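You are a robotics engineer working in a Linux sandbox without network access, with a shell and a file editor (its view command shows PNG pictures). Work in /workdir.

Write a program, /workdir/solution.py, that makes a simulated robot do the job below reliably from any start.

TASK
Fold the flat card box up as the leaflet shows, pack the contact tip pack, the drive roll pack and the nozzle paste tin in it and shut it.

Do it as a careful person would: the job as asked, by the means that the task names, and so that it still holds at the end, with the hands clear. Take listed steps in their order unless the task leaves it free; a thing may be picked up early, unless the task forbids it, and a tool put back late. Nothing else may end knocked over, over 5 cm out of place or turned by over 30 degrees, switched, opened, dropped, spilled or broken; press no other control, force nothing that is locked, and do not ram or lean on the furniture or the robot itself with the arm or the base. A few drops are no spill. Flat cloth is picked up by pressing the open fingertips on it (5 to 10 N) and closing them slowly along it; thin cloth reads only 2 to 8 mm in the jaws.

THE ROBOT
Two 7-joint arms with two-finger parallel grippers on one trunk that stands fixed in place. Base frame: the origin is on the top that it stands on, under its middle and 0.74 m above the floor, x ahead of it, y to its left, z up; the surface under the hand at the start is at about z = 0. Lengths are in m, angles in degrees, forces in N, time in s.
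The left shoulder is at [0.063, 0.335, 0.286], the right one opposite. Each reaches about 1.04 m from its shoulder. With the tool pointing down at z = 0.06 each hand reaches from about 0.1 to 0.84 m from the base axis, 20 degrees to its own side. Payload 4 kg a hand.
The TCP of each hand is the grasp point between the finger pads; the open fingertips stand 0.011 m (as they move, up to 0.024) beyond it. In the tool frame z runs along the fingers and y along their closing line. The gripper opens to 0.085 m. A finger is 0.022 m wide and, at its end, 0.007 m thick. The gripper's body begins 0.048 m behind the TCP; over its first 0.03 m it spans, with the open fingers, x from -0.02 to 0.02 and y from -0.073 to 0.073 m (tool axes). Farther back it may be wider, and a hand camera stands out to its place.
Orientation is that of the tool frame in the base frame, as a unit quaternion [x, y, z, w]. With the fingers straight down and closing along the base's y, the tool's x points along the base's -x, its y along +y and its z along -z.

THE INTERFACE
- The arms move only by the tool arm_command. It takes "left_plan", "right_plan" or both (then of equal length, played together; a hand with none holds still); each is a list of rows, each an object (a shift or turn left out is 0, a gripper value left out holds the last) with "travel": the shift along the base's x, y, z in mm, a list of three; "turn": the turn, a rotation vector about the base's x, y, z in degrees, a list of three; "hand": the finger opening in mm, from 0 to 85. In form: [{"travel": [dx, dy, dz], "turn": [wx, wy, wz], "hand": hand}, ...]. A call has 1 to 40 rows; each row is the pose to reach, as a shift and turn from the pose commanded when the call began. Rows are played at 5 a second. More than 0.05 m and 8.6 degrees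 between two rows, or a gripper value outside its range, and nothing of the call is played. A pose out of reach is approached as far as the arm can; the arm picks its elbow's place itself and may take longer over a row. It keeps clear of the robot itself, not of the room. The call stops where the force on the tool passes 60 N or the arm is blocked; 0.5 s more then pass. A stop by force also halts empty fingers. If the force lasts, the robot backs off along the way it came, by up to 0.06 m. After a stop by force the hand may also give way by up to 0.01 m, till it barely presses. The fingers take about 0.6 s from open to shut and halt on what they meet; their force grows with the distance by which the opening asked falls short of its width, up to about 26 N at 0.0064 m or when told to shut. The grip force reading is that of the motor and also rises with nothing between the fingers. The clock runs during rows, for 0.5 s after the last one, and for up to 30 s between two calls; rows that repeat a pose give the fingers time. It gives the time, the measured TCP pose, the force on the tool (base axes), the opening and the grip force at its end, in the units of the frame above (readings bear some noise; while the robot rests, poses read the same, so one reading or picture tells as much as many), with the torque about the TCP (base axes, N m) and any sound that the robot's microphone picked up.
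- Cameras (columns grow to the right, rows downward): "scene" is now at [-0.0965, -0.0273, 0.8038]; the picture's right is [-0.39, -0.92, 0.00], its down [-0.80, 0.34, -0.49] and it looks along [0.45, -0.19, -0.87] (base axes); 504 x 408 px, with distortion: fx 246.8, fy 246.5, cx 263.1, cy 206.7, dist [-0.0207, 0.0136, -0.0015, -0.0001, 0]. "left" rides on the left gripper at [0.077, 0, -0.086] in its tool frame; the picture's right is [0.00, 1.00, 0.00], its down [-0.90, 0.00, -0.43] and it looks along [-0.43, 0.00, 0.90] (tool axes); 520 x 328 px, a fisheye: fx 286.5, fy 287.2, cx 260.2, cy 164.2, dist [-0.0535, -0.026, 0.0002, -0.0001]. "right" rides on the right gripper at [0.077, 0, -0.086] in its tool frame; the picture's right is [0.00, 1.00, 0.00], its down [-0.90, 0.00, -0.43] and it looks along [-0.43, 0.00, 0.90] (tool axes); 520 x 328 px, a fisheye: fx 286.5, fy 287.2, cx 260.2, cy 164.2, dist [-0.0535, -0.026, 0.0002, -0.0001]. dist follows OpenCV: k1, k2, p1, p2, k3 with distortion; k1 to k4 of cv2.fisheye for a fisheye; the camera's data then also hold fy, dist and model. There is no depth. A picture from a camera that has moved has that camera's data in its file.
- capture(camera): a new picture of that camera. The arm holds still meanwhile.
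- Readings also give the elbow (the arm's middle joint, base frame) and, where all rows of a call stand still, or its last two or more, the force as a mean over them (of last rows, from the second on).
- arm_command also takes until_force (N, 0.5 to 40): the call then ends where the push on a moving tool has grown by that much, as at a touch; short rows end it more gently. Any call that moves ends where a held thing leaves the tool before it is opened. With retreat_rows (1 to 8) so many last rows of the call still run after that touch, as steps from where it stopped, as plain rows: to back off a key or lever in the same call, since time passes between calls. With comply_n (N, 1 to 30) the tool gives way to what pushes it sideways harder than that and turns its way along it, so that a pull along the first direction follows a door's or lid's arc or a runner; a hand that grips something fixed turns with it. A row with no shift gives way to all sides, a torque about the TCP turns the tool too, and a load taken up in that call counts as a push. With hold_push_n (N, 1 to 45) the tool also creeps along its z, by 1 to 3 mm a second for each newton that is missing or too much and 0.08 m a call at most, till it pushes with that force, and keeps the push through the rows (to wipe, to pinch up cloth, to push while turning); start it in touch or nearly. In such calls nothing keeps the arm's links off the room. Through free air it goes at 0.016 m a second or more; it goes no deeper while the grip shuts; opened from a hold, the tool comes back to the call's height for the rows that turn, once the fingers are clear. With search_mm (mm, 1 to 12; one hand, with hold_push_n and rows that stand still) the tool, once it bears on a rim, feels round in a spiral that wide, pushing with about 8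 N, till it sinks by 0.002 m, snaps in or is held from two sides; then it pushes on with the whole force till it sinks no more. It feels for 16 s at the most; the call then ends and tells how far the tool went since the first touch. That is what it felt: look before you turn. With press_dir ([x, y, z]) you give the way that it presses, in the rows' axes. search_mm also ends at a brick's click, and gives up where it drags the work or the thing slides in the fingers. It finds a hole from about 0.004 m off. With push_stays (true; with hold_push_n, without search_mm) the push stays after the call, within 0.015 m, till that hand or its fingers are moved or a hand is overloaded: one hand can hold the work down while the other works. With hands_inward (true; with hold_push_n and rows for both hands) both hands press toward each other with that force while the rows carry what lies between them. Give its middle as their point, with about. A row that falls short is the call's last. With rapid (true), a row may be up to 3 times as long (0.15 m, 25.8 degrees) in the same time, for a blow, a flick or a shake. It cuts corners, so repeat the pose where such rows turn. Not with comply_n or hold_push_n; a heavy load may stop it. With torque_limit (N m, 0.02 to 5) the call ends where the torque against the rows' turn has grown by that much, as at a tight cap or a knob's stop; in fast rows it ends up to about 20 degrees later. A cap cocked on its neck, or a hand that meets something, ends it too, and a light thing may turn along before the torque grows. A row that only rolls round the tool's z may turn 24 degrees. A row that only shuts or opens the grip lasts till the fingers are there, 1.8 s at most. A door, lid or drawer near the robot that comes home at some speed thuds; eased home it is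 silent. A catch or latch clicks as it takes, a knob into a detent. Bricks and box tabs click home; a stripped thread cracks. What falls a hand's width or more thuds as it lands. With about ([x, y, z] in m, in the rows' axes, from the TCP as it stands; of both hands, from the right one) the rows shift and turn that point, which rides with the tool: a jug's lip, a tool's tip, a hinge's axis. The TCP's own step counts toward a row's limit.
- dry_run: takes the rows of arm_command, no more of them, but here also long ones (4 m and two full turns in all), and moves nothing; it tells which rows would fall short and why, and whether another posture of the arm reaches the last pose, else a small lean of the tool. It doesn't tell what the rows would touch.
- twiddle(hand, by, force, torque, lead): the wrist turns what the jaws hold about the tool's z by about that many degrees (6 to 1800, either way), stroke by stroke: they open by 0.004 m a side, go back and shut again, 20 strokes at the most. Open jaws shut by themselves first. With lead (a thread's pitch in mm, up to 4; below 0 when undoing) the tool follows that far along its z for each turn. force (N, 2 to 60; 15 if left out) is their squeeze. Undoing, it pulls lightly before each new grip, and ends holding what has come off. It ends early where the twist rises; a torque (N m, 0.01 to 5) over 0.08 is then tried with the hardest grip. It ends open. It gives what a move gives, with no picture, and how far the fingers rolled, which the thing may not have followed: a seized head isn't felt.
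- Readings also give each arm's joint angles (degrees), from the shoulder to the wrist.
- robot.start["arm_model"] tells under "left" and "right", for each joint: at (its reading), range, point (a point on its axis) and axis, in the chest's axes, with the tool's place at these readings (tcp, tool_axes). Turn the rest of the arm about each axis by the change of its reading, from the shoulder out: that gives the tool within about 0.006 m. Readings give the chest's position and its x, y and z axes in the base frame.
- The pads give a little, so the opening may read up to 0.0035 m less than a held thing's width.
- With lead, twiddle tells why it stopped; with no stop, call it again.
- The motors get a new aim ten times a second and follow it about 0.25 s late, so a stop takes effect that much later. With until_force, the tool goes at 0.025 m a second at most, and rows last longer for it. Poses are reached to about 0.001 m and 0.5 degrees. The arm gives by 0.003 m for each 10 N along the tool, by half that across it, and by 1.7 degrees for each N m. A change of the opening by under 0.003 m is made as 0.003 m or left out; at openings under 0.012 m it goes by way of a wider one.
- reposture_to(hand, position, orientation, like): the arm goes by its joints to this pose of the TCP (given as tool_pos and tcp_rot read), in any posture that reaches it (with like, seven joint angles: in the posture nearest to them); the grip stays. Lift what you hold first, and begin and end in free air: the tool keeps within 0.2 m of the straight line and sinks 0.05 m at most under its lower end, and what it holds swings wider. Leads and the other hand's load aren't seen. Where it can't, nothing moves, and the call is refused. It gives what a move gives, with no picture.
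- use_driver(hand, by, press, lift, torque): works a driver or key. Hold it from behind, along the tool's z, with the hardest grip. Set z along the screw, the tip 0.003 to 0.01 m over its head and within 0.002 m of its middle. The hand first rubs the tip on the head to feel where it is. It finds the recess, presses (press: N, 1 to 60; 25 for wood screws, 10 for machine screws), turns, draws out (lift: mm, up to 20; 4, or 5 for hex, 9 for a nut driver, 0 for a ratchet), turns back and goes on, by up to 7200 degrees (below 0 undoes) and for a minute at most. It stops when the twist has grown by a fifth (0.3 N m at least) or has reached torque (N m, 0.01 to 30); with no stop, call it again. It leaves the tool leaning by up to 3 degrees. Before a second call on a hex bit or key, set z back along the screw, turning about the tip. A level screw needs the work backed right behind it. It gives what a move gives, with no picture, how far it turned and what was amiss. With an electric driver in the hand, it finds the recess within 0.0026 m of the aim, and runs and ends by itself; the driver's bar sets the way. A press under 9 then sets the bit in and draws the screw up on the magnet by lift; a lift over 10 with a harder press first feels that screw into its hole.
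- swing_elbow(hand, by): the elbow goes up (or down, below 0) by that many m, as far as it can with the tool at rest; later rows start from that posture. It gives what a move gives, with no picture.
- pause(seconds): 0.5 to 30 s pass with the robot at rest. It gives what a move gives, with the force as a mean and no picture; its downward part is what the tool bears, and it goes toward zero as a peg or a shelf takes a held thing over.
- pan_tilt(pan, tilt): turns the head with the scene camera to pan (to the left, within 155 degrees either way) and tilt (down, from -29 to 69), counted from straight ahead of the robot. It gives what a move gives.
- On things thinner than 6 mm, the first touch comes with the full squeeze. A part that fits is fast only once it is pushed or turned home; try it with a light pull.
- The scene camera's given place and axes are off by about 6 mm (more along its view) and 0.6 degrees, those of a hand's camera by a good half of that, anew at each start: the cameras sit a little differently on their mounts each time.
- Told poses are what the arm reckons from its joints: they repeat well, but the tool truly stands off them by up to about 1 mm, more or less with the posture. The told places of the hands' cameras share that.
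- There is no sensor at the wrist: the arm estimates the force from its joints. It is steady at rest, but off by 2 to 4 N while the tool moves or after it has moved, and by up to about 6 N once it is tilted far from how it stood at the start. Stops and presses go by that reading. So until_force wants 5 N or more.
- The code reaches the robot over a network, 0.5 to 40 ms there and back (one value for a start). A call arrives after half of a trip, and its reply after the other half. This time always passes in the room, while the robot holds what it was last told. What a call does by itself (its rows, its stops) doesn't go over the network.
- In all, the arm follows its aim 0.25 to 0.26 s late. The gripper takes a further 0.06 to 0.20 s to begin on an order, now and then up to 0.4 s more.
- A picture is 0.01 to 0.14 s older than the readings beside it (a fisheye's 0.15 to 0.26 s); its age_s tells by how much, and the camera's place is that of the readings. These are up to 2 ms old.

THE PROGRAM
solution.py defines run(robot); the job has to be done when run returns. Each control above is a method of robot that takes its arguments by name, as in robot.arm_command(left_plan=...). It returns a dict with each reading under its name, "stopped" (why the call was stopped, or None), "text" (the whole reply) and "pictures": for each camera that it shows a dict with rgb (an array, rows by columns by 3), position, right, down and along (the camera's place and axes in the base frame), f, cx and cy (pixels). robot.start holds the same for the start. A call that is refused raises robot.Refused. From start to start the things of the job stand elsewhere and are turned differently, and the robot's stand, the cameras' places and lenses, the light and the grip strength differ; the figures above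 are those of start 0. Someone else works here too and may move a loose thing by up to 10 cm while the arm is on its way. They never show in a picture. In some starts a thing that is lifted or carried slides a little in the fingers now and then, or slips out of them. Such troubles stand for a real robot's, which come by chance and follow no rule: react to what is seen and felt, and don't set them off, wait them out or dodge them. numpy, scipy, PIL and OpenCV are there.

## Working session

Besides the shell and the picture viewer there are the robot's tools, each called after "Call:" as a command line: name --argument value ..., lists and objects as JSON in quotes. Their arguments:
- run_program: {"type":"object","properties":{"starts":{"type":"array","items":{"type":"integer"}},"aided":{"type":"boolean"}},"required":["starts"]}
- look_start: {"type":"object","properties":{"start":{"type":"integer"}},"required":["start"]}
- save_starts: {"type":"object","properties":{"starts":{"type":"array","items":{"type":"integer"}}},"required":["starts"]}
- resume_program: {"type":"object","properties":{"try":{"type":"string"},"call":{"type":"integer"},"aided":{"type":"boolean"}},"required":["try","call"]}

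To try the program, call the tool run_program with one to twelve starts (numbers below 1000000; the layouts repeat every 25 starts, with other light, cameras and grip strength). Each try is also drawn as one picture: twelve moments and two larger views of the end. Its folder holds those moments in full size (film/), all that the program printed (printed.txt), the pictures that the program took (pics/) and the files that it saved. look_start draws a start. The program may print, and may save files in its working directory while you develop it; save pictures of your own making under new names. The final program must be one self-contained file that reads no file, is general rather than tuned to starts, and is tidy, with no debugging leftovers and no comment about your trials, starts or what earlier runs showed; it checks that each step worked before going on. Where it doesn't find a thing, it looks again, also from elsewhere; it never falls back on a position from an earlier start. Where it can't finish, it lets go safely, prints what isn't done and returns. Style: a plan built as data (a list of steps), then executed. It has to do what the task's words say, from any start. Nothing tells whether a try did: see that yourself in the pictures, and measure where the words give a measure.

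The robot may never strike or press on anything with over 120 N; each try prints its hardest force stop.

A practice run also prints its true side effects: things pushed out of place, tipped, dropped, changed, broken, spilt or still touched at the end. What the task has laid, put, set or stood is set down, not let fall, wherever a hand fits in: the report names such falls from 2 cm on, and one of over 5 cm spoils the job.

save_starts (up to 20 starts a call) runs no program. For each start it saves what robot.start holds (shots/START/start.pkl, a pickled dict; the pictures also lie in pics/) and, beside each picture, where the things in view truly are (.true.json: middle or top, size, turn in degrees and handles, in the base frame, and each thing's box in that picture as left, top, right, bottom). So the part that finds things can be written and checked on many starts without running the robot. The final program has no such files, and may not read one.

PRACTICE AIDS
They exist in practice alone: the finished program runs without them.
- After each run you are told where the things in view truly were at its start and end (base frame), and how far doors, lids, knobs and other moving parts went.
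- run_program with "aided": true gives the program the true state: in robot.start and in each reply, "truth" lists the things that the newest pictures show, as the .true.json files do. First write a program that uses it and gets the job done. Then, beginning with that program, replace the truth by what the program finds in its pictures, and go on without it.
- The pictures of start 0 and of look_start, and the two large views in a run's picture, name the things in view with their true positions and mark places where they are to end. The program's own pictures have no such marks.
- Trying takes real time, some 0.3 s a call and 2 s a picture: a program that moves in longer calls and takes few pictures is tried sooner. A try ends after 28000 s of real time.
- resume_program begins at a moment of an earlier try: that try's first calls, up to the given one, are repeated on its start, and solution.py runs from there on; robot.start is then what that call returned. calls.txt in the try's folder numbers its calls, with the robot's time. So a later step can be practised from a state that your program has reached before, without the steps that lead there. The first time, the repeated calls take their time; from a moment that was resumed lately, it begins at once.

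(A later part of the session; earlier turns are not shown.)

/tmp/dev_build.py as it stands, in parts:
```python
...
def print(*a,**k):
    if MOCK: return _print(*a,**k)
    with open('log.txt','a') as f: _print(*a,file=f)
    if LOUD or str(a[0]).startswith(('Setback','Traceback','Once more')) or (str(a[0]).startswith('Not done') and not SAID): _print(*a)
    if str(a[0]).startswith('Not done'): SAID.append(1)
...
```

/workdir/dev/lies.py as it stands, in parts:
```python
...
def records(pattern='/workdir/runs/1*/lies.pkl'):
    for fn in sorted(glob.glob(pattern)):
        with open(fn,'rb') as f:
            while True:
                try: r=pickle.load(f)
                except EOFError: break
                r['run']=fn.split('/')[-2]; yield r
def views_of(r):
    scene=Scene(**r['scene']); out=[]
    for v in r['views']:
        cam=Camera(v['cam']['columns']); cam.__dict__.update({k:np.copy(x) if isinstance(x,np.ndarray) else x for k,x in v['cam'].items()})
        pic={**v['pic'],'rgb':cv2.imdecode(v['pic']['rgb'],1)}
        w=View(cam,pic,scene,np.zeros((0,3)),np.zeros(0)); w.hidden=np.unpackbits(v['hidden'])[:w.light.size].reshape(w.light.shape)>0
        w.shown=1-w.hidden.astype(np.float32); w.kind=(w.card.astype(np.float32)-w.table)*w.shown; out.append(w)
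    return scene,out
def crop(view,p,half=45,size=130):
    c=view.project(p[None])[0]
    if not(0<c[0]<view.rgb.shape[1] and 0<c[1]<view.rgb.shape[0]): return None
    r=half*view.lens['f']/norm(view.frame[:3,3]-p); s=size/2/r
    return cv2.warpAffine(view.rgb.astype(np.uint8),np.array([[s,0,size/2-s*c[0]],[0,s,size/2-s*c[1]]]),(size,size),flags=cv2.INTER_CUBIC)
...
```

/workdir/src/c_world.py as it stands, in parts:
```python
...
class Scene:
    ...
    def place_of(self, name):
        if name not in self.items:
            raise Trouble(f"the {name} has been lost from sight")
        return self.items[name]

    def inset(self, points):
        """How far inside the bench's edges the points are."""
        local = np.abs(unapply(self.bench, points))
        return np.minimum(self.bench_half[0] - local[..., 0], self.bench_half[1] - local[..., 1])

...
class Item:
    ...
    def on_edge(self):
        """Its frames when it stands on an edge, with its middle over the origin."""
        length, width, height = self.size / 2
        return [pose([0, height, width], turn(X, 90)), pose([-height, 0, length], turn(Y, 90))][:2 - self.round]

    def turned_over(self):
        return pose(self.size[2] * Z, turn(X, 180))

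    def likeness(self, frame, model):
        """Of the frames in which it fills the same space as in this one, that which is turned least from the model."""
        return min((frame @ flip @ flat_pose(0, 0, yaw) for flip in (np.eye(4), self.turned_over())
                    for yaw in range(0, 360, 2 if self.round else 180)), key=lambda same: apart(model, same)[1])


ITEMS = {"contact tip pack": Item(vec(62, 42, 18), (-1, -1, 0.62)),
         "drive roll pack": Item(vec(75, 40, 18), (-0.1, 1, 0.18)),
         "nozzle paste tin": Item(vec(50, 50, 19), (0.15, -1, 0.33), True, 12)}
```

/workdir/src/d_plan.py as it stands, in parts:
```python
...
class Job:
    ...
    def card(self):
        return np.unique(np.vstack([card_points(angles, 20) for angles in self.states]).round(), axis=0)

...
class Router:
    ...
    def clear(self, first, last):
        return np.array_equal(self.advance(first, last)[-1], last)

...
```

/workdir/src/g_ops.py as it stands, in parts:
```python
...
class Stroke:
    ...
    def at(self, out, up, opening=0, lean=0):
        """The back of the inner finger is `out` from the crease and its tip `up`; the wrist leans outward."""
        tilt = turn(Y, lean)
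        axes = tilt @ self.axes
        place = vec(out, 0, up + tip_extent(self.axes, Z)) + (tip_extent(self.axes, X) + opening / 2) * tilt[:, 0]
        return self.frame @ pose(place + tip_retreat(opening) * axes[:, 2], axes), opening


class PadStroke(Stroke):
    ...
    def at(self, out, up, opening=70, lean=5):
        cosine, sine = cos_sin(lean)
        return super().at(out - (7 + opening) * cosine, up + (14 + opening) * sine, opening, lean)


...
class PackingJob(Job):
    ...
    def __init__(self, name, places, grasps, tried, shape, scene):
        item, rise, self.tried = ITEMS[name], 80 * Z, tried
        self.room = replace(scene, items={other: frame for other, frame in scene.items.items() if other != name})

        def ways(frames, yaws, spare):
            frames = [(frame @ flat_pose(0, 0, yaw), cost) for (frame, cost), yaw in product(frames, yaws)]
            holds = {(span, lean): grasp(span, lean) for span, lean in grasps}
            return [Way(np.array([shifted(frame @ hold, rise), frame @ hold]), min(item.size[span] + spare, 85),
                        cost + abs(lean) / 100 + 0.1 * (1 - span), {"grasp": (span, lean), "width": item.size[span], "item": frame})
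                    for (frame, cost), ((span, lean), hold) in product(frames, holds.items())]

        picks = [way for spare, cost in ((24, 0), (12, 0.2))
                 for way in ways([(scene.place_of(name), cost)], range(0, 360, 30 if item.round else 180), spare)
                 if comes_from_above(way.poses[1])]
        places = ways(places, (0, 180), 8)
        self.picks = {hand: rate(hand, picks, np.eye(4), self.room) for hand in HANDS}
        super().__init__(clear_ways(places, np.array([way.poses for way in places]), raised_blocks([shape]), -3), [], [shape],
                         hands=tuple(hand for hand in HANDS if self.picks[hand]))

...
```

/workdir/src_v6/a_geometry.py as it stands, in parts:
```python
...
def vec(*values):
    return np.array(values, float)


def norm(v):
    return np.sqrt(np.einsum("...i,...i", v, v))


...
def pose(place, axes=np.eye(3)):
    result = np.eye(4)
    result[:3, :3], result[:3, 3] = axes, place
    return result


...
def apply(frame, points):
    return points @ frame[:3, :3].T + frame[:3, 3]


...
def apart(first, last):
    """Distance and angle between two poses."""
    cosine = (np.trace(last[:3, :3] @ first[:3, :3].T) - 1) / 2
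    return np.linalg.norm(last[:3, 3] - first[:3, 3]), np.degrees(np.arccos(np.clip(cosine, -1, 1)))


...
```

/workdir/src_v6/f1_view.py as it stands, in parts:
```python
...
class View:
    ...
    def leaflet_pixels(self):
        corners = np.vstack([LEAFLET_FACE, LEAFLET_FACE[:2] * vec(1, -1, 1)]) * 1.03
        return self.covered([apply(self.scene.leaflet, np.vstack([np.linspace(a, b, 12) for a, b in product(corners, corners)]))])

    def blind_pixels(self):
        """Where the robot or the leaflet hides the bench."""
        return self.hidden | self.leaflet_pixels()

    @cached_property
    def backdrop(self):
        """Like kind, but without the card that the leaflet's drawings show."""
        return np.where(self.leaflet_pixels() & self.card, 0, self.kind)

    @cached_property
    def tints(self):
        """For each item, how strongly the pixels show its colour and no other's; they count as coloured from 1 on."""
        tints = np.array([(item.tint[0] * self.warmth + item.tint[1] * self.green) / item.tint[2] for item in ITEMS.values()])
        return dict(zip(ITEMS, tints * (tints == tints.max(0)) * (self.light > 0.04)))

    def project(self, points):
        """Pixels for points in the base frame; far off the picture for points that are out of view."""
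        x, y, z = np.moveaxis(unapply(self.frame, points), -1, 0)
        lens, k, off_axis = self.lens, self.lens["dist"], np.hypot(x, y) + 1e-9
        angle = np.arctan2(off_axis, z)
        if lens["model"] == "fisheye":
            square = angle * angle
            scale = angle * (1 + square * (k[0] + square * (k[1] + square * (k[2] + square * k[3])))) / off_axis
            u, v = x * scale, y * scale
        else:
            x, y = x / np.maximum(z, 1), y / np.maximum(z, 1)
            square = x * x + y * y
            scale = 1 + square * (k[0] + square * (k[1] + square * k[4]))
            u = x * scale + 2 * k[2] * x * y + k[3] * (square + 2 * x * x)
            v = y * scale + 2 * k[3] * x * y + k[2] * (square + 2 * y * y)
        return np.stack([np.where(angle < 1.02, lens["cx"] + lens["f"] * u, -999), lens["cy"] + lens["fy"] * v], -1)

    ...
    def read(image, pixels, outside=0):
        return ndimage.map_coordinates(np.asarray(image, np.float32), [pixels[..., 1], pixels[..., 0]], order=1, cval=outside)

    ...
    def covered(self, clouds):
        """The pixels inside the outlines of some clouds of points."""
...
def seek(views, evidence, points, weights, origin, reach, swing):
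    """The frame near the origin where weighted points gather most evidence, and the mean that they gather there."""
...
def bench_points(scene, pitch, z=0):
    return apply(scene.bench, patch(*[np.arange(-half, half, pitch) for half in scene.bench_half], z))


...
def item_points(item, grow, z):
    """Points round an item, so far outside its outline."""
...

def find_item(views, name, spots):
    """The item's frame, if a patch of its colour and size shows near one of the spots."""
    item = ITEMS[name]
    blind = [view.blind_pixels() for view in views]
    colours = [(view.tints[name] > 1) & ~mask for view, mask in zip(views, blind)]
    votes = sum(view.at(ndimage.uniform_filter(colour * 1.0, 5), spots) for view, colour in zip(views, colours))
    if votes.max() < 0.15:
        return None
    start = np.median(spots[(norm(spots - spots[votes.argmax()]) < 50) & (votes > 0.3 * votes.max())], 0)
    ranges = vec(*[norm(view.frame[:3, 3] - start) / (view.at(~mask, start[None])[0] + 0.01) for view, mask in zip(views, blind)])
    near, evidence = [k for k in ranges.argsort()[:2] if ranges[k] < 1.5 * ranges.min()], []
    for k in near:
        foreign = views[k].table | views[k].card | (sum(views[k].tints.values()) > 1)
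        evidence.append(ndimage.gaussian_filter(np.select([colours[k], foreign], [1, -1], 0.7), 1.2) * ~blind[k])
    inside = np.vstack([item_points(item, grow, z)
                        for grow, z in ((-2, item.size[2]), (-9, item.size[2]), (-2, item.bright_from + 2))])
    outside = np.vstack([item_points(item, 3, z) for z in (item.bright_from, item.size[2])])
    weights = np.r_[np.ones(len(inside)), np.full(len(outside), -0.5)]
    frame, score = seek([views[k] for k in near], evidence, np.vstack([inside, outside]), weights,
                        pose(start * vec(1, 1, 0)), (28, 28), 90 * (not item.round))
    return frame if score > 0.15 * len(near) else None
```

View /workdir/pics/lies.png

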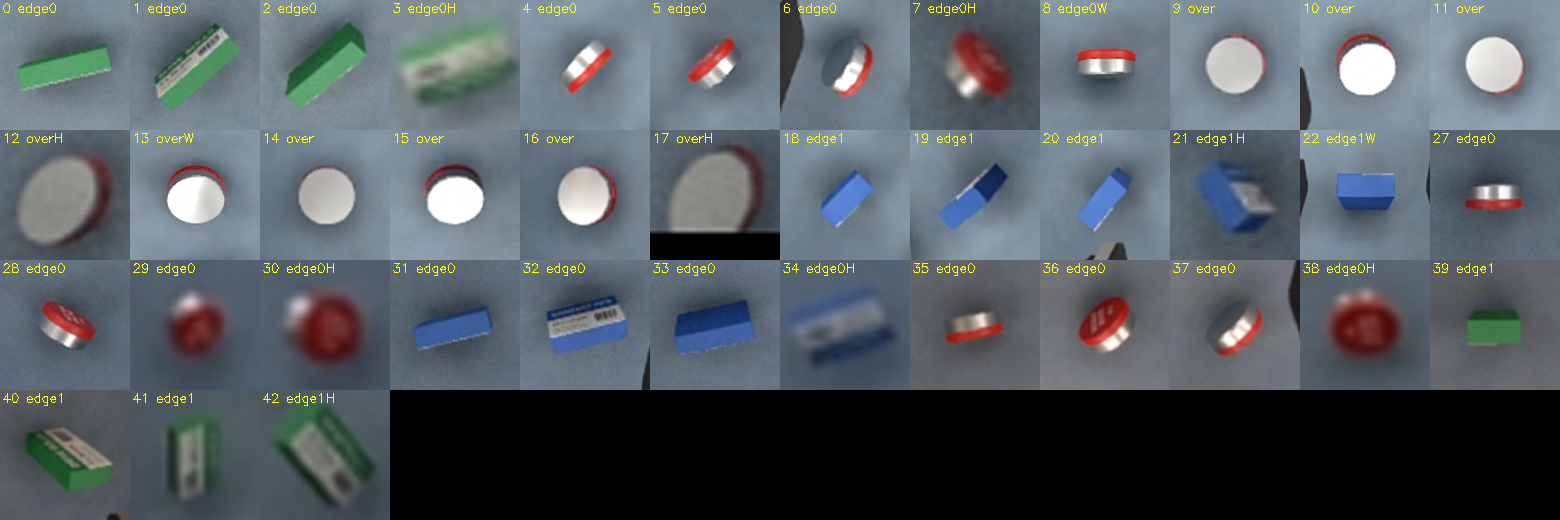

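```bash
cd /workdir && python3 - <<'E'
def sub(f,a,b):
    s=open(f).read(); assert s.count(a)==1,(f,a,s.count(a)); open(f,'w').write(s.replace(a,b))
s=open('src/f1_view.py').read()
s=s[:s.index('def find_item(')]+'''def item_skin(item, grow, low):
    return np.vstack([item_points(item, grow, z) for z in (low, item.size[2])])


def coloured_spot(views, colours, spots):
    votes = sum(view.at(ndimage.uniform_filter(colour * 1.0, 5), spots) for view, colour in zip(views, colours))
    if votes.max() > 0.15:
        return np.median(spots[(norm(spots - spots[votes.argmax()]) < 50) & (votes > 0.3 * votes.max())], 0)
    return None


def silver_spot(views, item, spots):
    """The spot with a disc of bare metal on it and mostly table or card around it, if there is one."""
    best, found = 0.5, None
    for view in views:
        silver = view.plain & (view.light > 0.5)
        inner, outer = [spots[:, None] * vec(1, 1, 0) + item_points(item, grow, item.size[2]) for grow in (-9, 14)]
        filled = np.minimum(view.at(silver, inner).mean(1), view.at(silver & ~view.hidden, inner.mean(1)))
        scores = (5 * filled - 4) * view.at(np.abs(view.kind), outer).mean(1)
        if scores.max() > best:
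            best, found = scores.max(), spots[scores.argmax()]
    return found


def fit_item(views, name, start, tumbled):
    """The frame near the start in which the item matches the nearest views, or None. One that has tumbled may stand on edge."""
    item, blind = ITEMS[name], [view.blind_pixels() for view in views]
    ranges = vec(*[norm(view.frame[:3, 3] - start) / (view.at(~mask, start[None])[0] + 0.01) for view, mask in zip(views, blind)])
    near = [k for k in ranges.argsort()[:2] if ranges[k] < 1.5 * ranges.min()]
    evidence = [ndimage.gaussian_filter(np.select([views[k].tints[name] > 1, views[k].plain], [1, 0.7], -1), 1.2) * ~blind[k]
                for k in near]
    views, origin = [views[k] for k in near], pose(start * vec(1, 1, 0))

    def cover(frame, low):
        return sum(image[view.covered([apply(frame, item_skin(item, 0, low))])].sum() for view, image in zip(views, evidence))

    inside = np.vstack([item_skin(item, -2, item.bright_from + 2), item_points(item, -9, item.size[2])])
    outside = item_skin(item, 3, item.bright_from)
    weights = np.r_[np.ones(len(inside)), np.full(len(outside), -0.5)]
    frame, score = seek(views, evidence, np.vstack([inside, outside]), weights, origin, (28, 28), 90 * (not item.round))
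    best, found = (1.1 * cover(frame, item.bright_from), frame) if score > 0.15 * len(views) else (0, None)
    for lie in item.on_edge() if tumbled else ():
        skin = apply(lie, item_skin(item, -1, 0))
        frame, score = seek(views, evidence, skin, np.ones(len(skin)), origin, (40, 40), 90)
        log_fit_item(score / len(views), cover(frame @ lie, 0), best)
        if score > 0.3 * len(views) and cover(frame @ lie, 0) > best:
            best, found = cover(frame @ lie, 0), frame @ lie
    return found


def find_item(views, name, spots, tumbled):
    """The item's frame, if a patch of its colour and size shows near one of the spots. A tin that has tumbled may show its base."""
    start = silver_spot(views, ITEMS[name], spots) if tumbled and ITEMS[name].round else None
    if start is None:
        start = coloured_spot(views, [(view.tints[name] > 1) & ~view.blind_pixels() for view in views], spots)
    return None if start is None else fit_item(views, name, start, tumbled)
'''
open('src/f1_view.py','w').write(s)
sub('src/f1_view.py','''    def project(self, points):''','''    @cached_property
    def plain(self):
        """The pixels that show neither table, card nor an item's colour."""
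        return ~(self.table | self.card | (sum(self.tints.values()) > 1))

    def project(self, points):''')
sub('src/g_ops.py','''        picks = [way for spare, cost in ((24, 0), (12, 0.2))
                 for way in ways([(scene.place_of(name), cost)], range(0, 360, 30 if item.round else 180), spare)
''','''        sides = (scene.place_of(name), scene.place_of(name) @ item.turned_over())
        picks = [way for spare, cost in ((24, 0), (12, 0.2))
                 for way in ways([(side, cost) for side in sides], range(0, 360, 30 if item.round else 180), spare)
''')
E
cat > dev/t_lies.py <<'E'
exec(open('/workdir/dev/lies.py').read().split("if __name__")[0])
L=[]
def log_fit_item(*a): L.append(tuple(np.round(a,2)))
bad=n=0
for k,r in enumerate(records(*sys.argv[1:2])):
    name=r['name']; scene,views=views_of(r); it=ITEMS[name]; F=r['frame']
    if F is None: continue
    mid=apply(F,it.size[2]/2*Z)
    if r['truth']: F=F.copy(); F[:2,3]+=np.array(r['truth']['centre'][:2])*1000-mid[:2]; mid=apply(F,it.size[2]/2*Z)
    spots=bench_points(scene,8,14); L.clear()
    f=find_item(views,name,spots[scene.inset(spots)>25],True); n+=1
    if f is None: res='NONE'; ok=False
    else:
        g=it.likeness(f,F); d=apply(g,it.size[2]/2*Z)-mid; a=apart(F,g)[1]; res=f'{norm(d):.1f} mm {a:.0f} deg'; ok=norm(d)<6 and a<10
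    bad+=not ok
    if not ok or os.environ.get('ALL'): print(k,r['run'][4:],name[:3],r['tag'],res,[tuple(map(float,x)) for x in L],'' if ok else '<<<')
print(bad,'bad of',n)
E
export OMP_NUM_THREADS=1 OPENBLAS_NUM_THREADS=1; time ALL=1 python3 dev/t_lies.py
```

```text
0 start110 dri edge0 1.1 mm 1 deg [(0.82, 1511.13, 666.31), (0.54, 829.34, 1511.13)] 
1 start110 dri edge0 0.8 mm 0 deg [(0.79, 2009.54, 1668.98), (0.46, 464.81, 2009.54)] 
2 start110 dri edge0 0.5 mm 2 deg [(0.84, 1587.3, 1231.13), (0.53, 650.85, 1587.3)] 
3 start110 dri edge0H 21.7 mm 90 deg [(0.51, 238.57, 260.82), (0.21, 127.26, 260.82)] <<<
4 start134 noz edge0 NONE [(0.12, 11.69, 0.0)] <<<
5 start134 noz edge0 NONE [(0.01, -18.79, 0.0)] <<<
6 start134 noz edge0 180.0 mm 90 deg [(0.27, 108.06, 116.18)] <<<
7 start134 noz edge0H NONE [(0.0, 0.21, 0.0)] <<<
8 start134 noz edge0W NONE [(0.04, 16.8, 0.0)] <<<
9 start134 noz over 2.7 mm 1 deg [(0.52, 629.3, 1196.76)] 
10 start134 noz over 7.4 mm 1 deg [(0.6, 721.14, 1183.83)] <<<
11 start134 noz over 1.3 mm 1 deg [(0.49, 707.14, 1345.57)] 
12 start134 noz overH 7.5 mm 1 deg [(0.58, 165.92, 285.05)] <<<
13 start134 noz overW 7.0 mm 1 deg [(0.36, 1766.65, 3260.54)] <<<
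14 start134 noz over 1.5 mm 1 deg [(0.39, 588.83, 1094.5)] 
15 start134 noz over 9.5 mm 1 deg [(0.5, 603.87, 828.75)] <<<
16 start134 noz over 6.1 mm 1 deg [(0.59, 637.03, 1051.15)] <<<
17 start134 noz overH 5.7 mm 1 deg [(0.56, 170.42, 287.41)] 
18 start134 con edge1 1.1 mm 1 deg [(0.18, 518.74, 0.0), (0.62, 895.47, 0.0)] 
19 start134 con edge1 NONE [(0.23, 651.84, 0.0), (0.2, 602.83, 0.0)] <<<
20 start134 con edge1 4.7 mm 1 deg [(0.34, 220.31, 44.36), (0.48, 780.27, 220.31)] 
21 start134 con edge1H NONE [(-0.07, 53.78, 0.0), (0.28, 146.04, 0.0)] <<<
22 start134 con edge1W 3.4 mm 1 deg [(0.44, 1064.25, 1036.4), (0.66, 2092.2, 1064.25)] 
23 start134 con over 1.2 mm 1 deg [(0.72, 1078.55, 2294.91), (1.0, 1071.0, 2294.91)] 
24 start134 con over 1.9 mm 1 deg [(0.69, 1646.9, 2335.68), (0.69, 1444.68, 2335.68)] 
25 start134 con over 1.1 mm 1 deg [(0.58, 1108.34, 1573.65), (0.47, 840.84, 1573.65)] 
26 start134 con overH 2.3 mm 1 deg [(0.67, 416.48, 515.22), (0.84, 409.36, 515.22)] 
27 start212 noz edge0 NONE [(0.0, 0.0, 0.0)] <<<
28 start212 noz edge0 NONE [(0.02, 0.87, 0.0)] <<<
29 start212 noz edge0 NONE [(0.0, -5.0, 0.0)] <<<
30 start212 noz edge0H NONE [(0.0, 0.0, 0.0)] <<<
31 start212 con edge0 3.4 mm 1 deg [(0.49, 1026.42, 87.47), (0.48, 708.48, 1026.42)] 
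32 start212 con edge0 1.7 mm 0 deg [(0.46, 1277.53, 1161.69), (0.48, 574.39, 1277.53)] 
33 start212 con edge0 2.3 mm 2 deg [(0.65, 1394.99, 1161.54), (0.56, 663.55, 1394.99)] 
34 start212 con edge0H NONE [(-0.2, -41.84, 0.0), (-0.24, -44.36, 0.0)] <<<
35 start5003 noz edge0 NONE [(0.0, 0.0, 0.0)] <<<
36 start5003 noz edge0 NONE [(0.0, 0.0, 0.0)] <<<
37 start5003 noz edge0 NONE [(0.0, 0.0, 0.0)] <<<
38 start5003 noz edge0H NONE [(0.0, 0.0, 0.0)] <<<
39 start5003 dri edge1 0.8 mm 0 deg [(0.12, 295.31, 0.0), (0.81, 1274.99, 0.0)] 
40 start5003 dri edge1 4.5 mm 9 deg [(0.89, 1235.88, 1577.29), (0.79, 1743.7, 1577.29)] 
41 start5003 dri edge1 NONE [(0.08, 25.9, 0.0), (0.09, 26.71, 0.0)] <<<
42 start5003 dri edge1H 45.8 mm 94 deg [(0.7, 155.7, 270.76), (0.64, 155.36, 270.76)] <<<
24 bad of 43
real	0m12.122s
user	0m11.660s
sys	0m0.448s
```

```bash
cd /workdir && cat > dev/v_lies.py <<'E'
exec(open('/workdir/dev/lies.py').read().split("if __name__")[0])
want=[int(a) for a in sys.argv[1:]]; tiles=[]
for k,r in enumerate(records()):
    if k not in want: continue
    name=r['name']; scene,views=views_of(r); it=ITEMS[name]; mid=apply(r['frame'],it.size[2]/2*Z)
    spots=bench_points(scene,8,14); spots=spots[scene.inset(spots)>25]
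    s=silver_spot(views,it,spots) if it.round else None
    if isinstance(s,np.ndarray) and s.ndim==2: s=s[:3,3]
    p=mid if s is None else s
    v=min(views,key=lambda v:norm(v.frame[:3,3]-p)/(v.at(v.shown,p[None])[0]+.01))
    a=crop(v,p,70,190); rgb=v.rgb
    v.rgb=np.select([v.blind_pixels()[...,None],(v.tints[name]>1)[...,None],v.table[...,None],v.card[...,None],v.plain[...,None]],[vec(0,0,0),vec(255,0,255),vec(0,0,200),vec(150,100,0),vec(255,255,255)],vec(0,255,0)); b=crop(v,p,70,190)
    cv2.putText(a,f"{k} {r['tag']} {'' if s is None else 'silver'}",(2,12),0,.42,(255,255,0)); tiles.append(np.vstack([a,b]))
cv2.imwrite('/workdir/pics/lies.png',np.hstack(tiles)[...,::-1])
E
export OMP_NUM_THREADS=1 OPENBLAS_NUM_THREADS=1; python3 dev/v_lies.py 4 6 7 27 35 19 41 34
```

```text
(no output)
```

View /workdir/pics/lies.png

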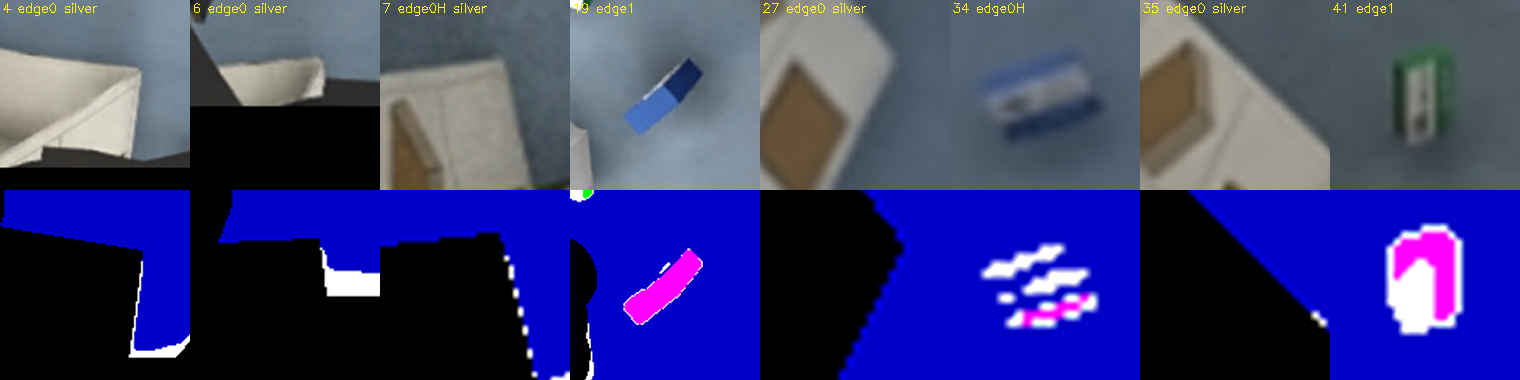

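```bash
cd /workdir && python3 - <<'E'
def sub(f,a,b):
    s=open(f).read(); assert s.count(a)==1,(f,a,s.count(a)); open(f,'w').write(s.replace(a,b))
s=open('src/f1_view.py').read()
s=s[:s.index('def item_skin(')]+'''def item_skin(item, grow, low):
    return np.vstack([item_points(item, grow, z) for z in (low, item.size[2])])


def find_upturned(views, item, spots):
    """The frame of a tin that shows its silver base near one of the spots, or None."""
    points = np.vstack([item_points(item, grow, item.size[2]) for grow in (-15, -4, 0)])
    weights, spots = np.repeat([1, 1, -2], len(points) // 3), spots * vec(1, 1, 0)
    for view in views:
        silver = ndimage.gaussian_filter(np.where(view.plain & (view.light > 0.5), 1.0, -1.0), 0.7) * ~view.blind_pixels()
        start = spots[(view.at(silver, spots[:, None] + points) @ weights).argmax()]
        frame, score = seek([view], [silver], points, weights, pose(start), (8, 8), 0)
        log_fit_item(score)
        if score > 0.5:
            return frame
    return None


def fit_item(views, evidence, item, origin, tumbled):
    """The frame near the origin in which the item matches the evidence, or None. One that has tumbled may stand on edge."""
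    def cover(frame, low):
        return sum(image[view.covered([apply(frame, item_skin(item, 0, low))])].sum() for view, image in zip(views, evidence))

    inside = np.vstack([item_skin(item, -2, item.bright_from + 2), item_points(item, -9, item.size[2])])
    outside = item_skin(item, 3, item.bright_from)
    weights = np.r_[np.ones(len(inside)), np.full(len(outside), -0.5)]
    frame, score = seek(views, evidence, np.vstack([inside, outside]), weights, origin, (28, 28), 90 * (not item.round))
    best, found = (1.1 * cover(frame, item.bright_from), frame) if score > 0.15 * len(views) else (0, None)
    for lie in item.on_edge() if tumbled else ():
        skin = apply(lie, item_skin(item, -1.5, 1.5))
        frame, score = seek(views, evidence, skin, np.ones(len(skin)), origin, (60, 60), 90)
        log_fit_item(score / len(views), cover(frame @ lie, 0), best)
        if score > 0.15 * len(views) and cover(frame @ lie, 0) > best:
            best, found = cover(frame @ lie, 0), frame @ lie
    return found


def find_item(views, name, spots, tumbled):
    """The item's frame, if it shows near one of the spots: as a patch of its colour and size, or, having tumbled, by its base."""
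    item = ITEMS[name]
    frame = find_upturned(views, item, spots) if tumbled and item.round else None
    blind = [view.blind_pixels() for view in views]
    colours = [(view.tints[name] > 1) & ~mask for view, mask in zip(views, blind)]
    votes = sum(view.at(ndimage.uniform_filter(colour * 1.0, 5), spots) for view, colour in zip(views, colours))
    if frame is not None or votes.max() < 0.15:
        return frame
    start = np.median(spots[(norm(spots - spots[votes.argmax()]) < 50) & (votes > 0.3 * votes.max())], 0)
    ranges = vec(*[norm(view.frame[:3, 3] - start) / (view.at(~mask, start[None])[0] + 0.01) for view, mask in zip(views, blind)])
    near = [k for k in ranges.argsort()[:2] if ranges[k] < 1.5 * ranges.min()]
    evidence = [ndimage.gaussian_filter(np.select([colours[k], views[k].plain], [1, 0.7], -1), 1.2) * ~blind[k] for k in near]
    return fit_item([views[k] for k in near], evidence, item, pose(start * vec(1, 1, 0)), tumbled)
'''
open('src/f1_view.py','w').write(s)
E
export OMP_NUM_THREADS=1 OPENBLAS_NUM_THREADS=1; time ALL=1 python3 dev/t_lies.py | grep -v "dri.*deg \[.*\] $\|con.*deg \[.*\] $"
```

```text
3 start110 dri edge0H 21.7 mm 90 deg [(0.56, 233.75, 260.82), (0.23, 126.59, 260.82)] <<<
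4 start134 noz edge0 0.4 mm 1 deg [(0.48,), (0.28,), (0.44, 646.06, 0.0)] 
5 start134 noz edge0 150.4 mm 90 deg [(0.56,)] <<<
6 start134 noz edge0 119.3 mm 90 deg [(0.52,)] <<<
7 start134 noz edge0H 2.6 mm 13 deg [(0.22,), (0.27,), (0.47,), (0.47,), (0.35,), (0.57, 230.37, 190.34)] <<<
8 start134 noz edge0W 150.1 mm 90 deg [(0.54,)] <<<
9 start134 noz over 0.0 mm 1 deg [(0.69,)] 
10 start134 noz over 7.2 mm 1 deg [(0.5,), (0.46,), (0.67, 664.73, 1185.85)] <<<
11 start134 noz over 1.0 mm 1 deg [(0.81,)] 
12 start134 noz overH NONE [(0.21,), (0.29,), (0.46,), (0.48,), (0.4,)] <<<
13 start134 noz overW 2.2 mm 1 deg [(0.59,)] 
14 start134 noz over 1.0 mm 1 deg [(0.58,)] 
15 start134 noz over 283.9 mm 1 deg [(0.56,)] <<<
16 start134 noz over 2.0 mm 1 deg [(0.54,)] 
17 start134 noz overH NONE [(0.21,), (0.28,), (0.46,), (0.45,), (0.43,)] <<<
19 start134 con edge1 15.3 mm 90 deg [(0.42, 710.12, 0.0), (0.37, 609.68, 710.12)] <<<
27 start212 noz edge0 2.5 mm 3 deg [(0.42,), (0.36,), (0.26, 491.87, 0.0)] 
28 start212 noz edge0 2.0 mm 2 deg [(0.32,), (0.37,), (0.49, 1001.36, 629.77)] 
29 start212 noz edge0 15.8 mm 90 deg [(0.21,), (0.35,), (0.78, 40.62, 46.05)] <<<
30 start212 noz edge0H 15.7 mm 90 deg [(0.22,), (0.39,), (0.41,), (0.24,), (0.17,), (0.79, 112.99, 143.0)] <<<
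34 start212 con edge0H NONE [(-0.17, -38.92, 0.0), (-0.22, -49.48, 0.0)] <<<
35 start5003 noz edge0 4.8 mm 2 deg [(0.35,), (0.43,), (0.36, 620.01, 0.0)] 
36 start5003 noz edge0 16.4 mm 90 deg [(0.47,), (0.43,), (0.76, 1348.11, 1428.68)] <<<
37 start5003 noz edge0 NONE [(0.42,), (0.44,), (0.14, -6.78, 0.0)] <<<
38 start5003 noz edge0H 15.6 mm 90 deg [(0.19,), (0.45,), (0.44,), (0.23,), (0.22,), (0.77, 134.27, 187.58)] <<<
41 start5003 dri edge1 NONE [(0.04, 13.95, 0.0), (0.03, 15.36, 0.0)] <<<
42 start5003 dri edge1H 45.8 mm 94 deg [(0.72, 156.29, 270.76), (0.66, 165.74, 270.76)] <<<
18 bad of 43
real	0m12.488s
user	0m11.407s
sys	0m1.056s
```

```bash
cd /workdir; ls; ls src src_v6 dev; wc -l src/*.py final_v4.py; cat dev/final.py; cat dev/mk.sh
```

```text
dev
final_v1.py
final_v2.py
final_v3.py
final_v4.py
log.txt
pics
runs
shots
solution.py
src
src_v1
src_v2
src_v3
src_v4
src_v5
src_v6
start0
dev:
aided.py
allmock.sh
base.py
base_old.py
cam.py
cb.py
cl.py
close1.py
colors.py
debug.py
e.py
e0.py
e2.py
ends.py
final.py
fitk.py
full.py
g.py
kin.py
kin0.py
leaf.py
leaf2.py
leaflets.txt
lib0.py
lies.py
load.py
mk.sh
mk1.sh
mock.py
mosaic.py
near.py
ops.py
p.py
proto.py
r.py
sheet.py
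sub.py
t_bench.py
t_find.py
t_gap.py
t_go.py
t_item.py
t_item2.py
t_leaf.py
t_leaf2.py
t_leaf3.py
t_leaf4.py
t_lies.py
t_look.py
t_mask.py
t_path.py
t_rect.py
t_ref.py
t_scatter.py
t_start.py
t_survey.py
t_tint.py
t_track.py
top.py
tr.py
v_lies.py
v_look.py
x_lies.py

src:
a_geometry.py
b_arm.py
c_world.py
d_plan.py
e_rig.py
f1_view.py
f2_outline.py
f3_eyes.py
g_ops.py
h_cell.py
i_steps.py

src_v6:
a_geometry.py
b_arm.py
c_world.py
d_plan.py
e_rig.py
f1_view.py
f2_outline.py
f3_eyes.py
g_ops.py
h_cell.py
i_steps.py
   139 src/a_geometry.py
   103 src/b_arm.py
   159 src/c_world.py
   334 src/d_plan.py
   171 src/e_rig.py
   263 src/f1_view.py
   211 src/f2_outline.py
   192 src/f3_eyes.py
   370 src/g_ops.py
   193 src/h_cell.py
   374 src/i_steps.py
  2426 final_v4.py
  4935 total
"""Builds the final solution.py (no hooks) and checks it statically."""
import glob,re,ast,builtins,collections,sys
parts=[open(p).read().strip('\n') for p in sorted(glob.glob('/workdir/src/[a-i]*.py'))]
text='\n\n\n'.join(parts)+'\n'
text=''.join(l for l in text.splitlines(True) if not re.match(r'\s*(log|log_\w+|peek|save_state)\(',l))
text=re.sub(r'\n{4,}','\n\n\n',text)
tree=ast.parse(text)
defs=collections.Counter(); uses=collections.Counter()
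for n in ast.walk(tree):
    if isinstance(n,(ast.FunctionDef,ast.ClassDef)): defs[n.name]+=1
    elif isinstance(n,ast.Name): (uses if isinstance(n.ctx,ast.Load) else defs)[n.id]+=1
    elif isinstance(n,ast.Attribute): (uses if isinstance(n.ctx,ast.Load) else defs)[n.attr]+=1
    elif isinstance(n,ast.alias): defs[(n.asname or n.name).split('.')[0]]+=1
    elif isinstance(n,ast.arg): defs[n.arg]+=1
    elif isinstance(n,ast.ExceptHandler) and n.name: defs[n.name]+=1
print('never used:',[d for d in defs if not uses[d] and not d.startswith('__')])
print('undefined:',{n.id for n in ast.walk(tree) if isinstance(n,ast.Name) and n.id not in defs and not hasattr(builtins,n.id)})
for f in ast.walk(tree):
    if isinstance(f,ast.FunctionDef):
        st={n.id for n in ast.walk(f) if isinstance(n,ast.Name) and isinstance(n.ctx,ast.Store)}|{a.arg for a in f.args.args+f.args.kwonlyargs}
        ld={n.id for n in ast.walk(f) if isinstance(n,ast.Name) and isinstance(n.ctx,ast.Load)}
        if st-ld-{'_','self'}: print('  unused in',f.name,st-ld-{'_','self'})
lines=text.splitlines(); print(len(lines),'lines; over 140:',[k+1 for k,l in enumerate(lines) if len(l)>140])
print('suspicious:',[l.strip() for l in lines if re.search(r'truth|open\(|pickle|debug|TODO|\baided\b',l)])
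open(sys.argv[1] if len(sys.argv)>1 else '/workdir/solution.py','w').write(text)
#!/bin/bash
# dev build (real eyes, logs errors against truth when aided): dev/mk.sh [extra files]
cd /workdir; cat src/[a-i]*.py dev/debug.py "$@" > solution.py
```

```bash
cd /workdir; diff -ru src_v6 src | head -700
```

```text
diff -ru src_v6/c_world.py src/c_world.py
--- src_v6/c_world.py	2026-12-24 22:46:47.868616923 +0000
+++ src/c_world.py	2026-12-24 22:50:25.284895919 +0000
@@ -135,9 +135,22 @@
     def distance(self, points, frame):
         if self.round:
             local = unapply(frame, points)
-            return np.maximum(norm(local[..., :2]) - self.size[0] / 2, local[..., 2] - self.size[2])
+            return np.maximum(norm(local[..., :2]) - self.size[0] / 2, np.abs(local[..., 2]) - self.size[2])
         return block_distance(points, frame, self.size * vec(.5, .5, 1))
 
+    def on_edge(self):
+        """Its frames when it stands on an edge, with its middle over the origin."""
+        length, width, height = self.size / 2
+        return [pose([0, height, width], turn(X, 90)), pose([-height, 0, length], turn(Y, 90))][:2 - self.round]
+
+    def turned_over(self):
+        return pose(self.size[2] * Z, turn(X, 180))
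+
+    def likeness(self, frame, model):
+        """Of the frames in which it fills the same space as in this one, that which is turned least from the model."""
+        return min((frame @ flip @ flat_pose(0, 0, yaw) for flip in (np.eye(4), self.turned_over())
+                    for yaw in range(0, 360, 2 if self.round else 180)), key=lambda same: apart(model, same)[1])
+
 
 ITEMS = {"contact tip pack": Item(vec(62, 42, 18), (-1, -1, 0.62)),
          "drive roll pack": Item(vec(75, 40, 18), (-0.1, 1, 0.18)),
diff -ru src_v6/d_plan.py src/d_plan.py
--- src_v6/d_plan.py	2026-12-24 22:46:47.868746707 +0000
+++ src/d_plan.py	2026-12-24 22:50:25.287453348 +0000
@@ -18,6 +18,8 @@
 
 def rate(hand, ways, frame, scene):
     """Those of the ways that the hand can take, best first, each with its posture and merit."""
+    if not ways:
+        return []
     poses = frame @ np.array([way.poses for way in ways])
     opening = np.array([way.opening for way in ways], float)[:, None]
     span = norm(poses[..., :3, 3] - WRIST_TO_TIP * poses[..., :3, 2] - SHOULDER[hand])
diff -ru src_v6/f1_view.py src/f1_view.py
--- src_v6/f1_view.py	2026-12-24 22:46:47.868729004 +0000
+++ src/f1_view.py	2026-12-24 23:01:36.283652640 +0000
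@@ -58,6 +58,11 @@
         tints = np.array([(item.tint[0] * self.warmth + item.tint[1] * self.green) / item.tint[2] for item in ITEMS.values()])
         return dict(zip(ITEMS, tints * (tints == tints.max(0)) * (self.light > 0.04)))
 
+    @cached_property
+    def plain(self):
+        """The pixels that show neither table, card nor an item's colour."""
+        return ~(self.table | self.card | (sum(self.tints.values()) > 1))
+
     def project(self, points):
         """Pixels for points in the base frame; far off the picture for points that are out of view."""
         x, y, z = np.moveaxis(unapply(self.frame, points), -1, 0)
@@ -205,24 +210,54 @@
     return np.vstack([patch(half[0] * shares, half[1] * vec(-1, 1), z), patch(half[0] * vec(-1, 1), half[1] * shares[1:-1], z)])
 
 
-def find_item(views, name, spots):
-    """The item's frame, if a patch of its colour and size shows near one of the spots."""
+def item_skin(item, grow, low):
+    return np.vstack([item_points(item, grow, z) for z in (low, item.size[2])])
+
+
+def find_upturned(views, item, spots):
+    """The frame of a tin that shows its silver base near one of the spots, or None."""
+    points = np.vstack([item_points(item, grow, item.size[2]) for grow in (-15, -4, 0)])
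+    weights, spots = np.repeat([1, 1, -2], len(points) // 3), spots * vec(1, 1, 0)
+    for view in views:
+        silver = ndimage.gaussian_filter(np.where(view.plain & (view.light > 0.5), 1.0, -1.0), 0.7) * ~view.blind_pixels()
+        start = spots[(view.at(silver, spots[:, None] + points) @ weights).argmax()]
+        frame, score = seek([view], [silver], points, weights, pose(start), (8, 8), 0)
+        log_fit_item(score)
+        if score > 0.5:
+            return frame
+    return None
+
+
+def fit_item(views, evidence, item, origin, tumbled):
+    """The frame near the origin in which the item matches the evidence, or None. One that has tumbled may stand on edge."""
+    def cover(frame, low):
+        return sum(image[view.covered([apply(frame, item_skin(item, 0, low))])].sum() for view, image in zip(views, evidence))
+
+    inside = np.vstack([item_skin(item, -2, item.bright_from + 2), item_points(item, -9, item.size[2])])
+    outside = item_skin(item, 3, item.bright_from)
+    weights = np.r_[np.ones(len(inside)), np.full(len(outside), -0.5)]
+    frame, score = seek(views, evidence, np.vstack([inside, outside]), weights, origin, (28, 28), 90 * (not item.round))
+    best, found = (1.1 * cover(frame, item.bright_from), frame) if score > 0.15 * len(views) else (0, None)
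+    for lie in item.on_edge() if tumbled else ():
+        skin = apply(lie, item_skin(item, -1.5, 1.5))
+        frame, score = seek(views, evidence, skin, np.ones(len(skin)), origin, (60, 60), 90)
+        log_fit_item(score / len(views), cover(frame @ lie, 0), best)
+        if score > 0.15 * len(views) and cover(frame @ lie, 0) > best:
+            best, found = cover(frame @ lie, 0), frame @ lie
+    return found
+
+
+def find_item(views, name, spots, tumbled):
+    """The item's frame, if it shows near one of the spots: as a patch of its colour and size, or, having tumbled, by its base."""
     item = ITEMS[name]
+    frame = find_upturned(views, item, spots) if tumbled and item.round else None
     blind = [view.blind_pixels() for view in views]
     colours = [(view.tints[name] > 1) & ~mask for view, mask in zip(views, blind)]
     votes = sum(view.at(ndimage.uniform_filter(colour * 1.0, 5), spots) for view, colour in zip(views, colours))
-    if votes.max() < 0.15:
-        return None
+    if frame is not None or votes.max() < 0.15:
+        return frame
     start = np.median(spots[(norm(spots - spots[votes.argmax()]) < 50) & (votes > 0.3 * votes.max())], 0)
     ranges = vec(*[norm(view.frame[:3, 3] - start) / (view.at(~mask, start[None])[0] + 0.01) for view, mask in zip(views, blind)])
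-    near, evidence = [k for k in ranges.argsort()[:2] if ranges[k] < 1.5 * ranges.min()], []
-    for k in near:
-        foreign = views[k].table | views[k].card | (sum(views[k].tints.values()) > 1)
-        evidence.append(ndimage.gaussian_filter(np.select([colours[k], foreign], [1, -1], 0.7), 1.2) * ~blind[k])
-    inside = np.vstack([item_points(item, grow, z)
-                        for grow, z in ((-2, item.size[2]), (-9, item.size[2]), (-2, item.bright_from + 2))])
-    outside = np.vstack([item_points(item, 3, z) for z in (item.bright_from, item.size[2])])
-    weights = np.r_[np.ones(len(inside)), np.full(len(outside), -0.5)]
-    frame, score = seek([views[k] for k in near], evidence, np.vstack([inside, outside]), weights,
-                        pose(start * vec(1, 1, 0)), (28, 28), 90 * (not item.round))
-    return frame if score > 0.15 * len(near) else None
+    near = [k for k in ranges.argsort()[:2] if ranges[k] < 1.5 * ranges.min()]
+    evidence = [ndimage.gaussian_filter(np.select([colours[k], views[k].plain], [1, 0.7], -1), 1.2) * ~blind[k] for k in near]
+    return fit_item([views[k] for k in near], evidence, item, pose(start * vec(1, 1, 0)), tumbled)
diff -ru src_v6/f3_eyes.py src/f3_eyes.py
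--- src_v6/f3_eyes.py	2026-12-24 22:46:47.868794962 +0000
+++ src/f3_eyes.py	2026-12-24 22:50:25.285477767 +0000
@@ -165,11 +165,10 @@
         del self.scene.items[name]
         if not self.spot_item(name, before[:3, 3], [hand]):
             raise Trouble(f"the {name} is no longer there")
-        now = self.scene.items[name]
-        spin = 0 if ITEMS[name].round else (yaw_of(now) - yaw_of(before) + 90) % 180 - 90
-        if apart(before, now)[0] > within or abs(spin) > 20:
+        now = ITEMS[name].likeness(self.scene.items[name], before)
+        if np.any(apart(before, now) > vec(within, 20)):
             raise Trouble(f"the {name} is not where it was")
-        return flat_pose(*now[:2, 3], yaw_of(before) + spin) @ np.linalg.inv(before)
+        return now @ np.linalg.inv(before)
 
     def item_in_box(self, name):
         """The item's frame in the box frame, if it is seen to lie in the box."""
diff -ru src_v6/g_ops.py src/g_ops.py
--- src_v6/g_ops.py	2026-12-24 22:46:47.868653551 +0000
+++ src/g_ops.py	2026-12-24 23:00:09.774371222 +0000
@@ -311,6 +311,12 @@
     return flat_pose(0, 0, 90 - 90 * span) @ pose(vec(0, 0, 3 + 11 * abs(axes[2, 0])) + 8 * axes[:, 2] * vec(1, 1, 0), axes)
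 
 
+def comes_from_above(hand_pose):
+    """Whether the fingers close on a level line and the camera keeps off the bench."""
+    x, y, z = hand_pose[2, :3]
+    return x > -0.65 and abs(y) < 0.1 and z < -0.6
+
+
 class PackingJob(Job):
     """Takes an item by one of the grasps from where it lies to one of some places, given in the box frame with their costs.
 
@@ -327,8 +333,10 @@
                         cost + abs(lean) / 100 + 0.1 * (1 - span), {"grasp": (span, lean), "width": item.size[span], "item": frame})
                     for (frame, cost), ((span, lean), hold) in product(frames, holds.items())]
 
+        sides = (scene.place_of(name), scene.place_of(name) @ item.turned_over())
         picks = [way for spare, cost in ((24, 0), (12, 0.2))
-                 for way in ways([(scene.place_of(name), cost)], range(0, 360, 30 if item.round else 180), spare)]
+                 for way in ways([(side, cost) for side in sides], range(0, 360, 30 if item.round else 180), spare)
+                 if comes_from_above(way.poses[1])]
         places = ways(places, (0, 180), 8)
         self.picks = {hand: rate(hand, picks, np.eye(4), self.room) for hand in HANDS}
         super().__init__(clear_ways(places, np.array([way.poses for way in places]), raised_blocks([shape]), -3), [], [shape],
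diff -ru src_v6/i_steps.py src/i_steps.py
--- src_v6/i_steps.py	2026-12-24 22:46:47.868707104 +0000
+++ src/i_steps.py	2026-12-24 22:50:25.288112944 +0000
@@ -273,7 +273,7 @@
 
 
 class SetAside(Carry):
-    """Moves an item that leaves too little room for other work, or that lies too awkwardly to be packed."""
+    """Lays an item flat in a free place, if it leaves too little room for other work or lies too awkwardly to be packed."""
     moved = False
 
     def __str__(self):
@@ -286,7 +286,8 @@
         spots = bench_points(scene, 60)
         spots = spots[(scene.inset(spots) > 70) & (scene.distance(spots + 20 * Z) > 90) & (norm(spots - scene.box[:3, 3]) > 500)]
         now = scene.place_of(self.name)
-        places = [(np.linalg.inv(scene.box) @ pose(spot, now[:3, :3]), norm(spot - now[:3, 3]) / 2000) for spot in spots]
+        flat = Rotation.from_rotvec(np.cross(now[:3, 2], Z) * np.pi / 2).as_matrix() @ now[:3, :3]
+        places = [(np.linalg.inv(scene.box) @ pose(spot, flat), norm(spot - now[:3, 3]) / 2000) for spot in spots]
         job = PackingJob(self.name, places, list(product((0, 1), (0, -20, 20, -38, 38))), self.tried, shape, scene)
         job.moves_with_box = False
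         return job
```

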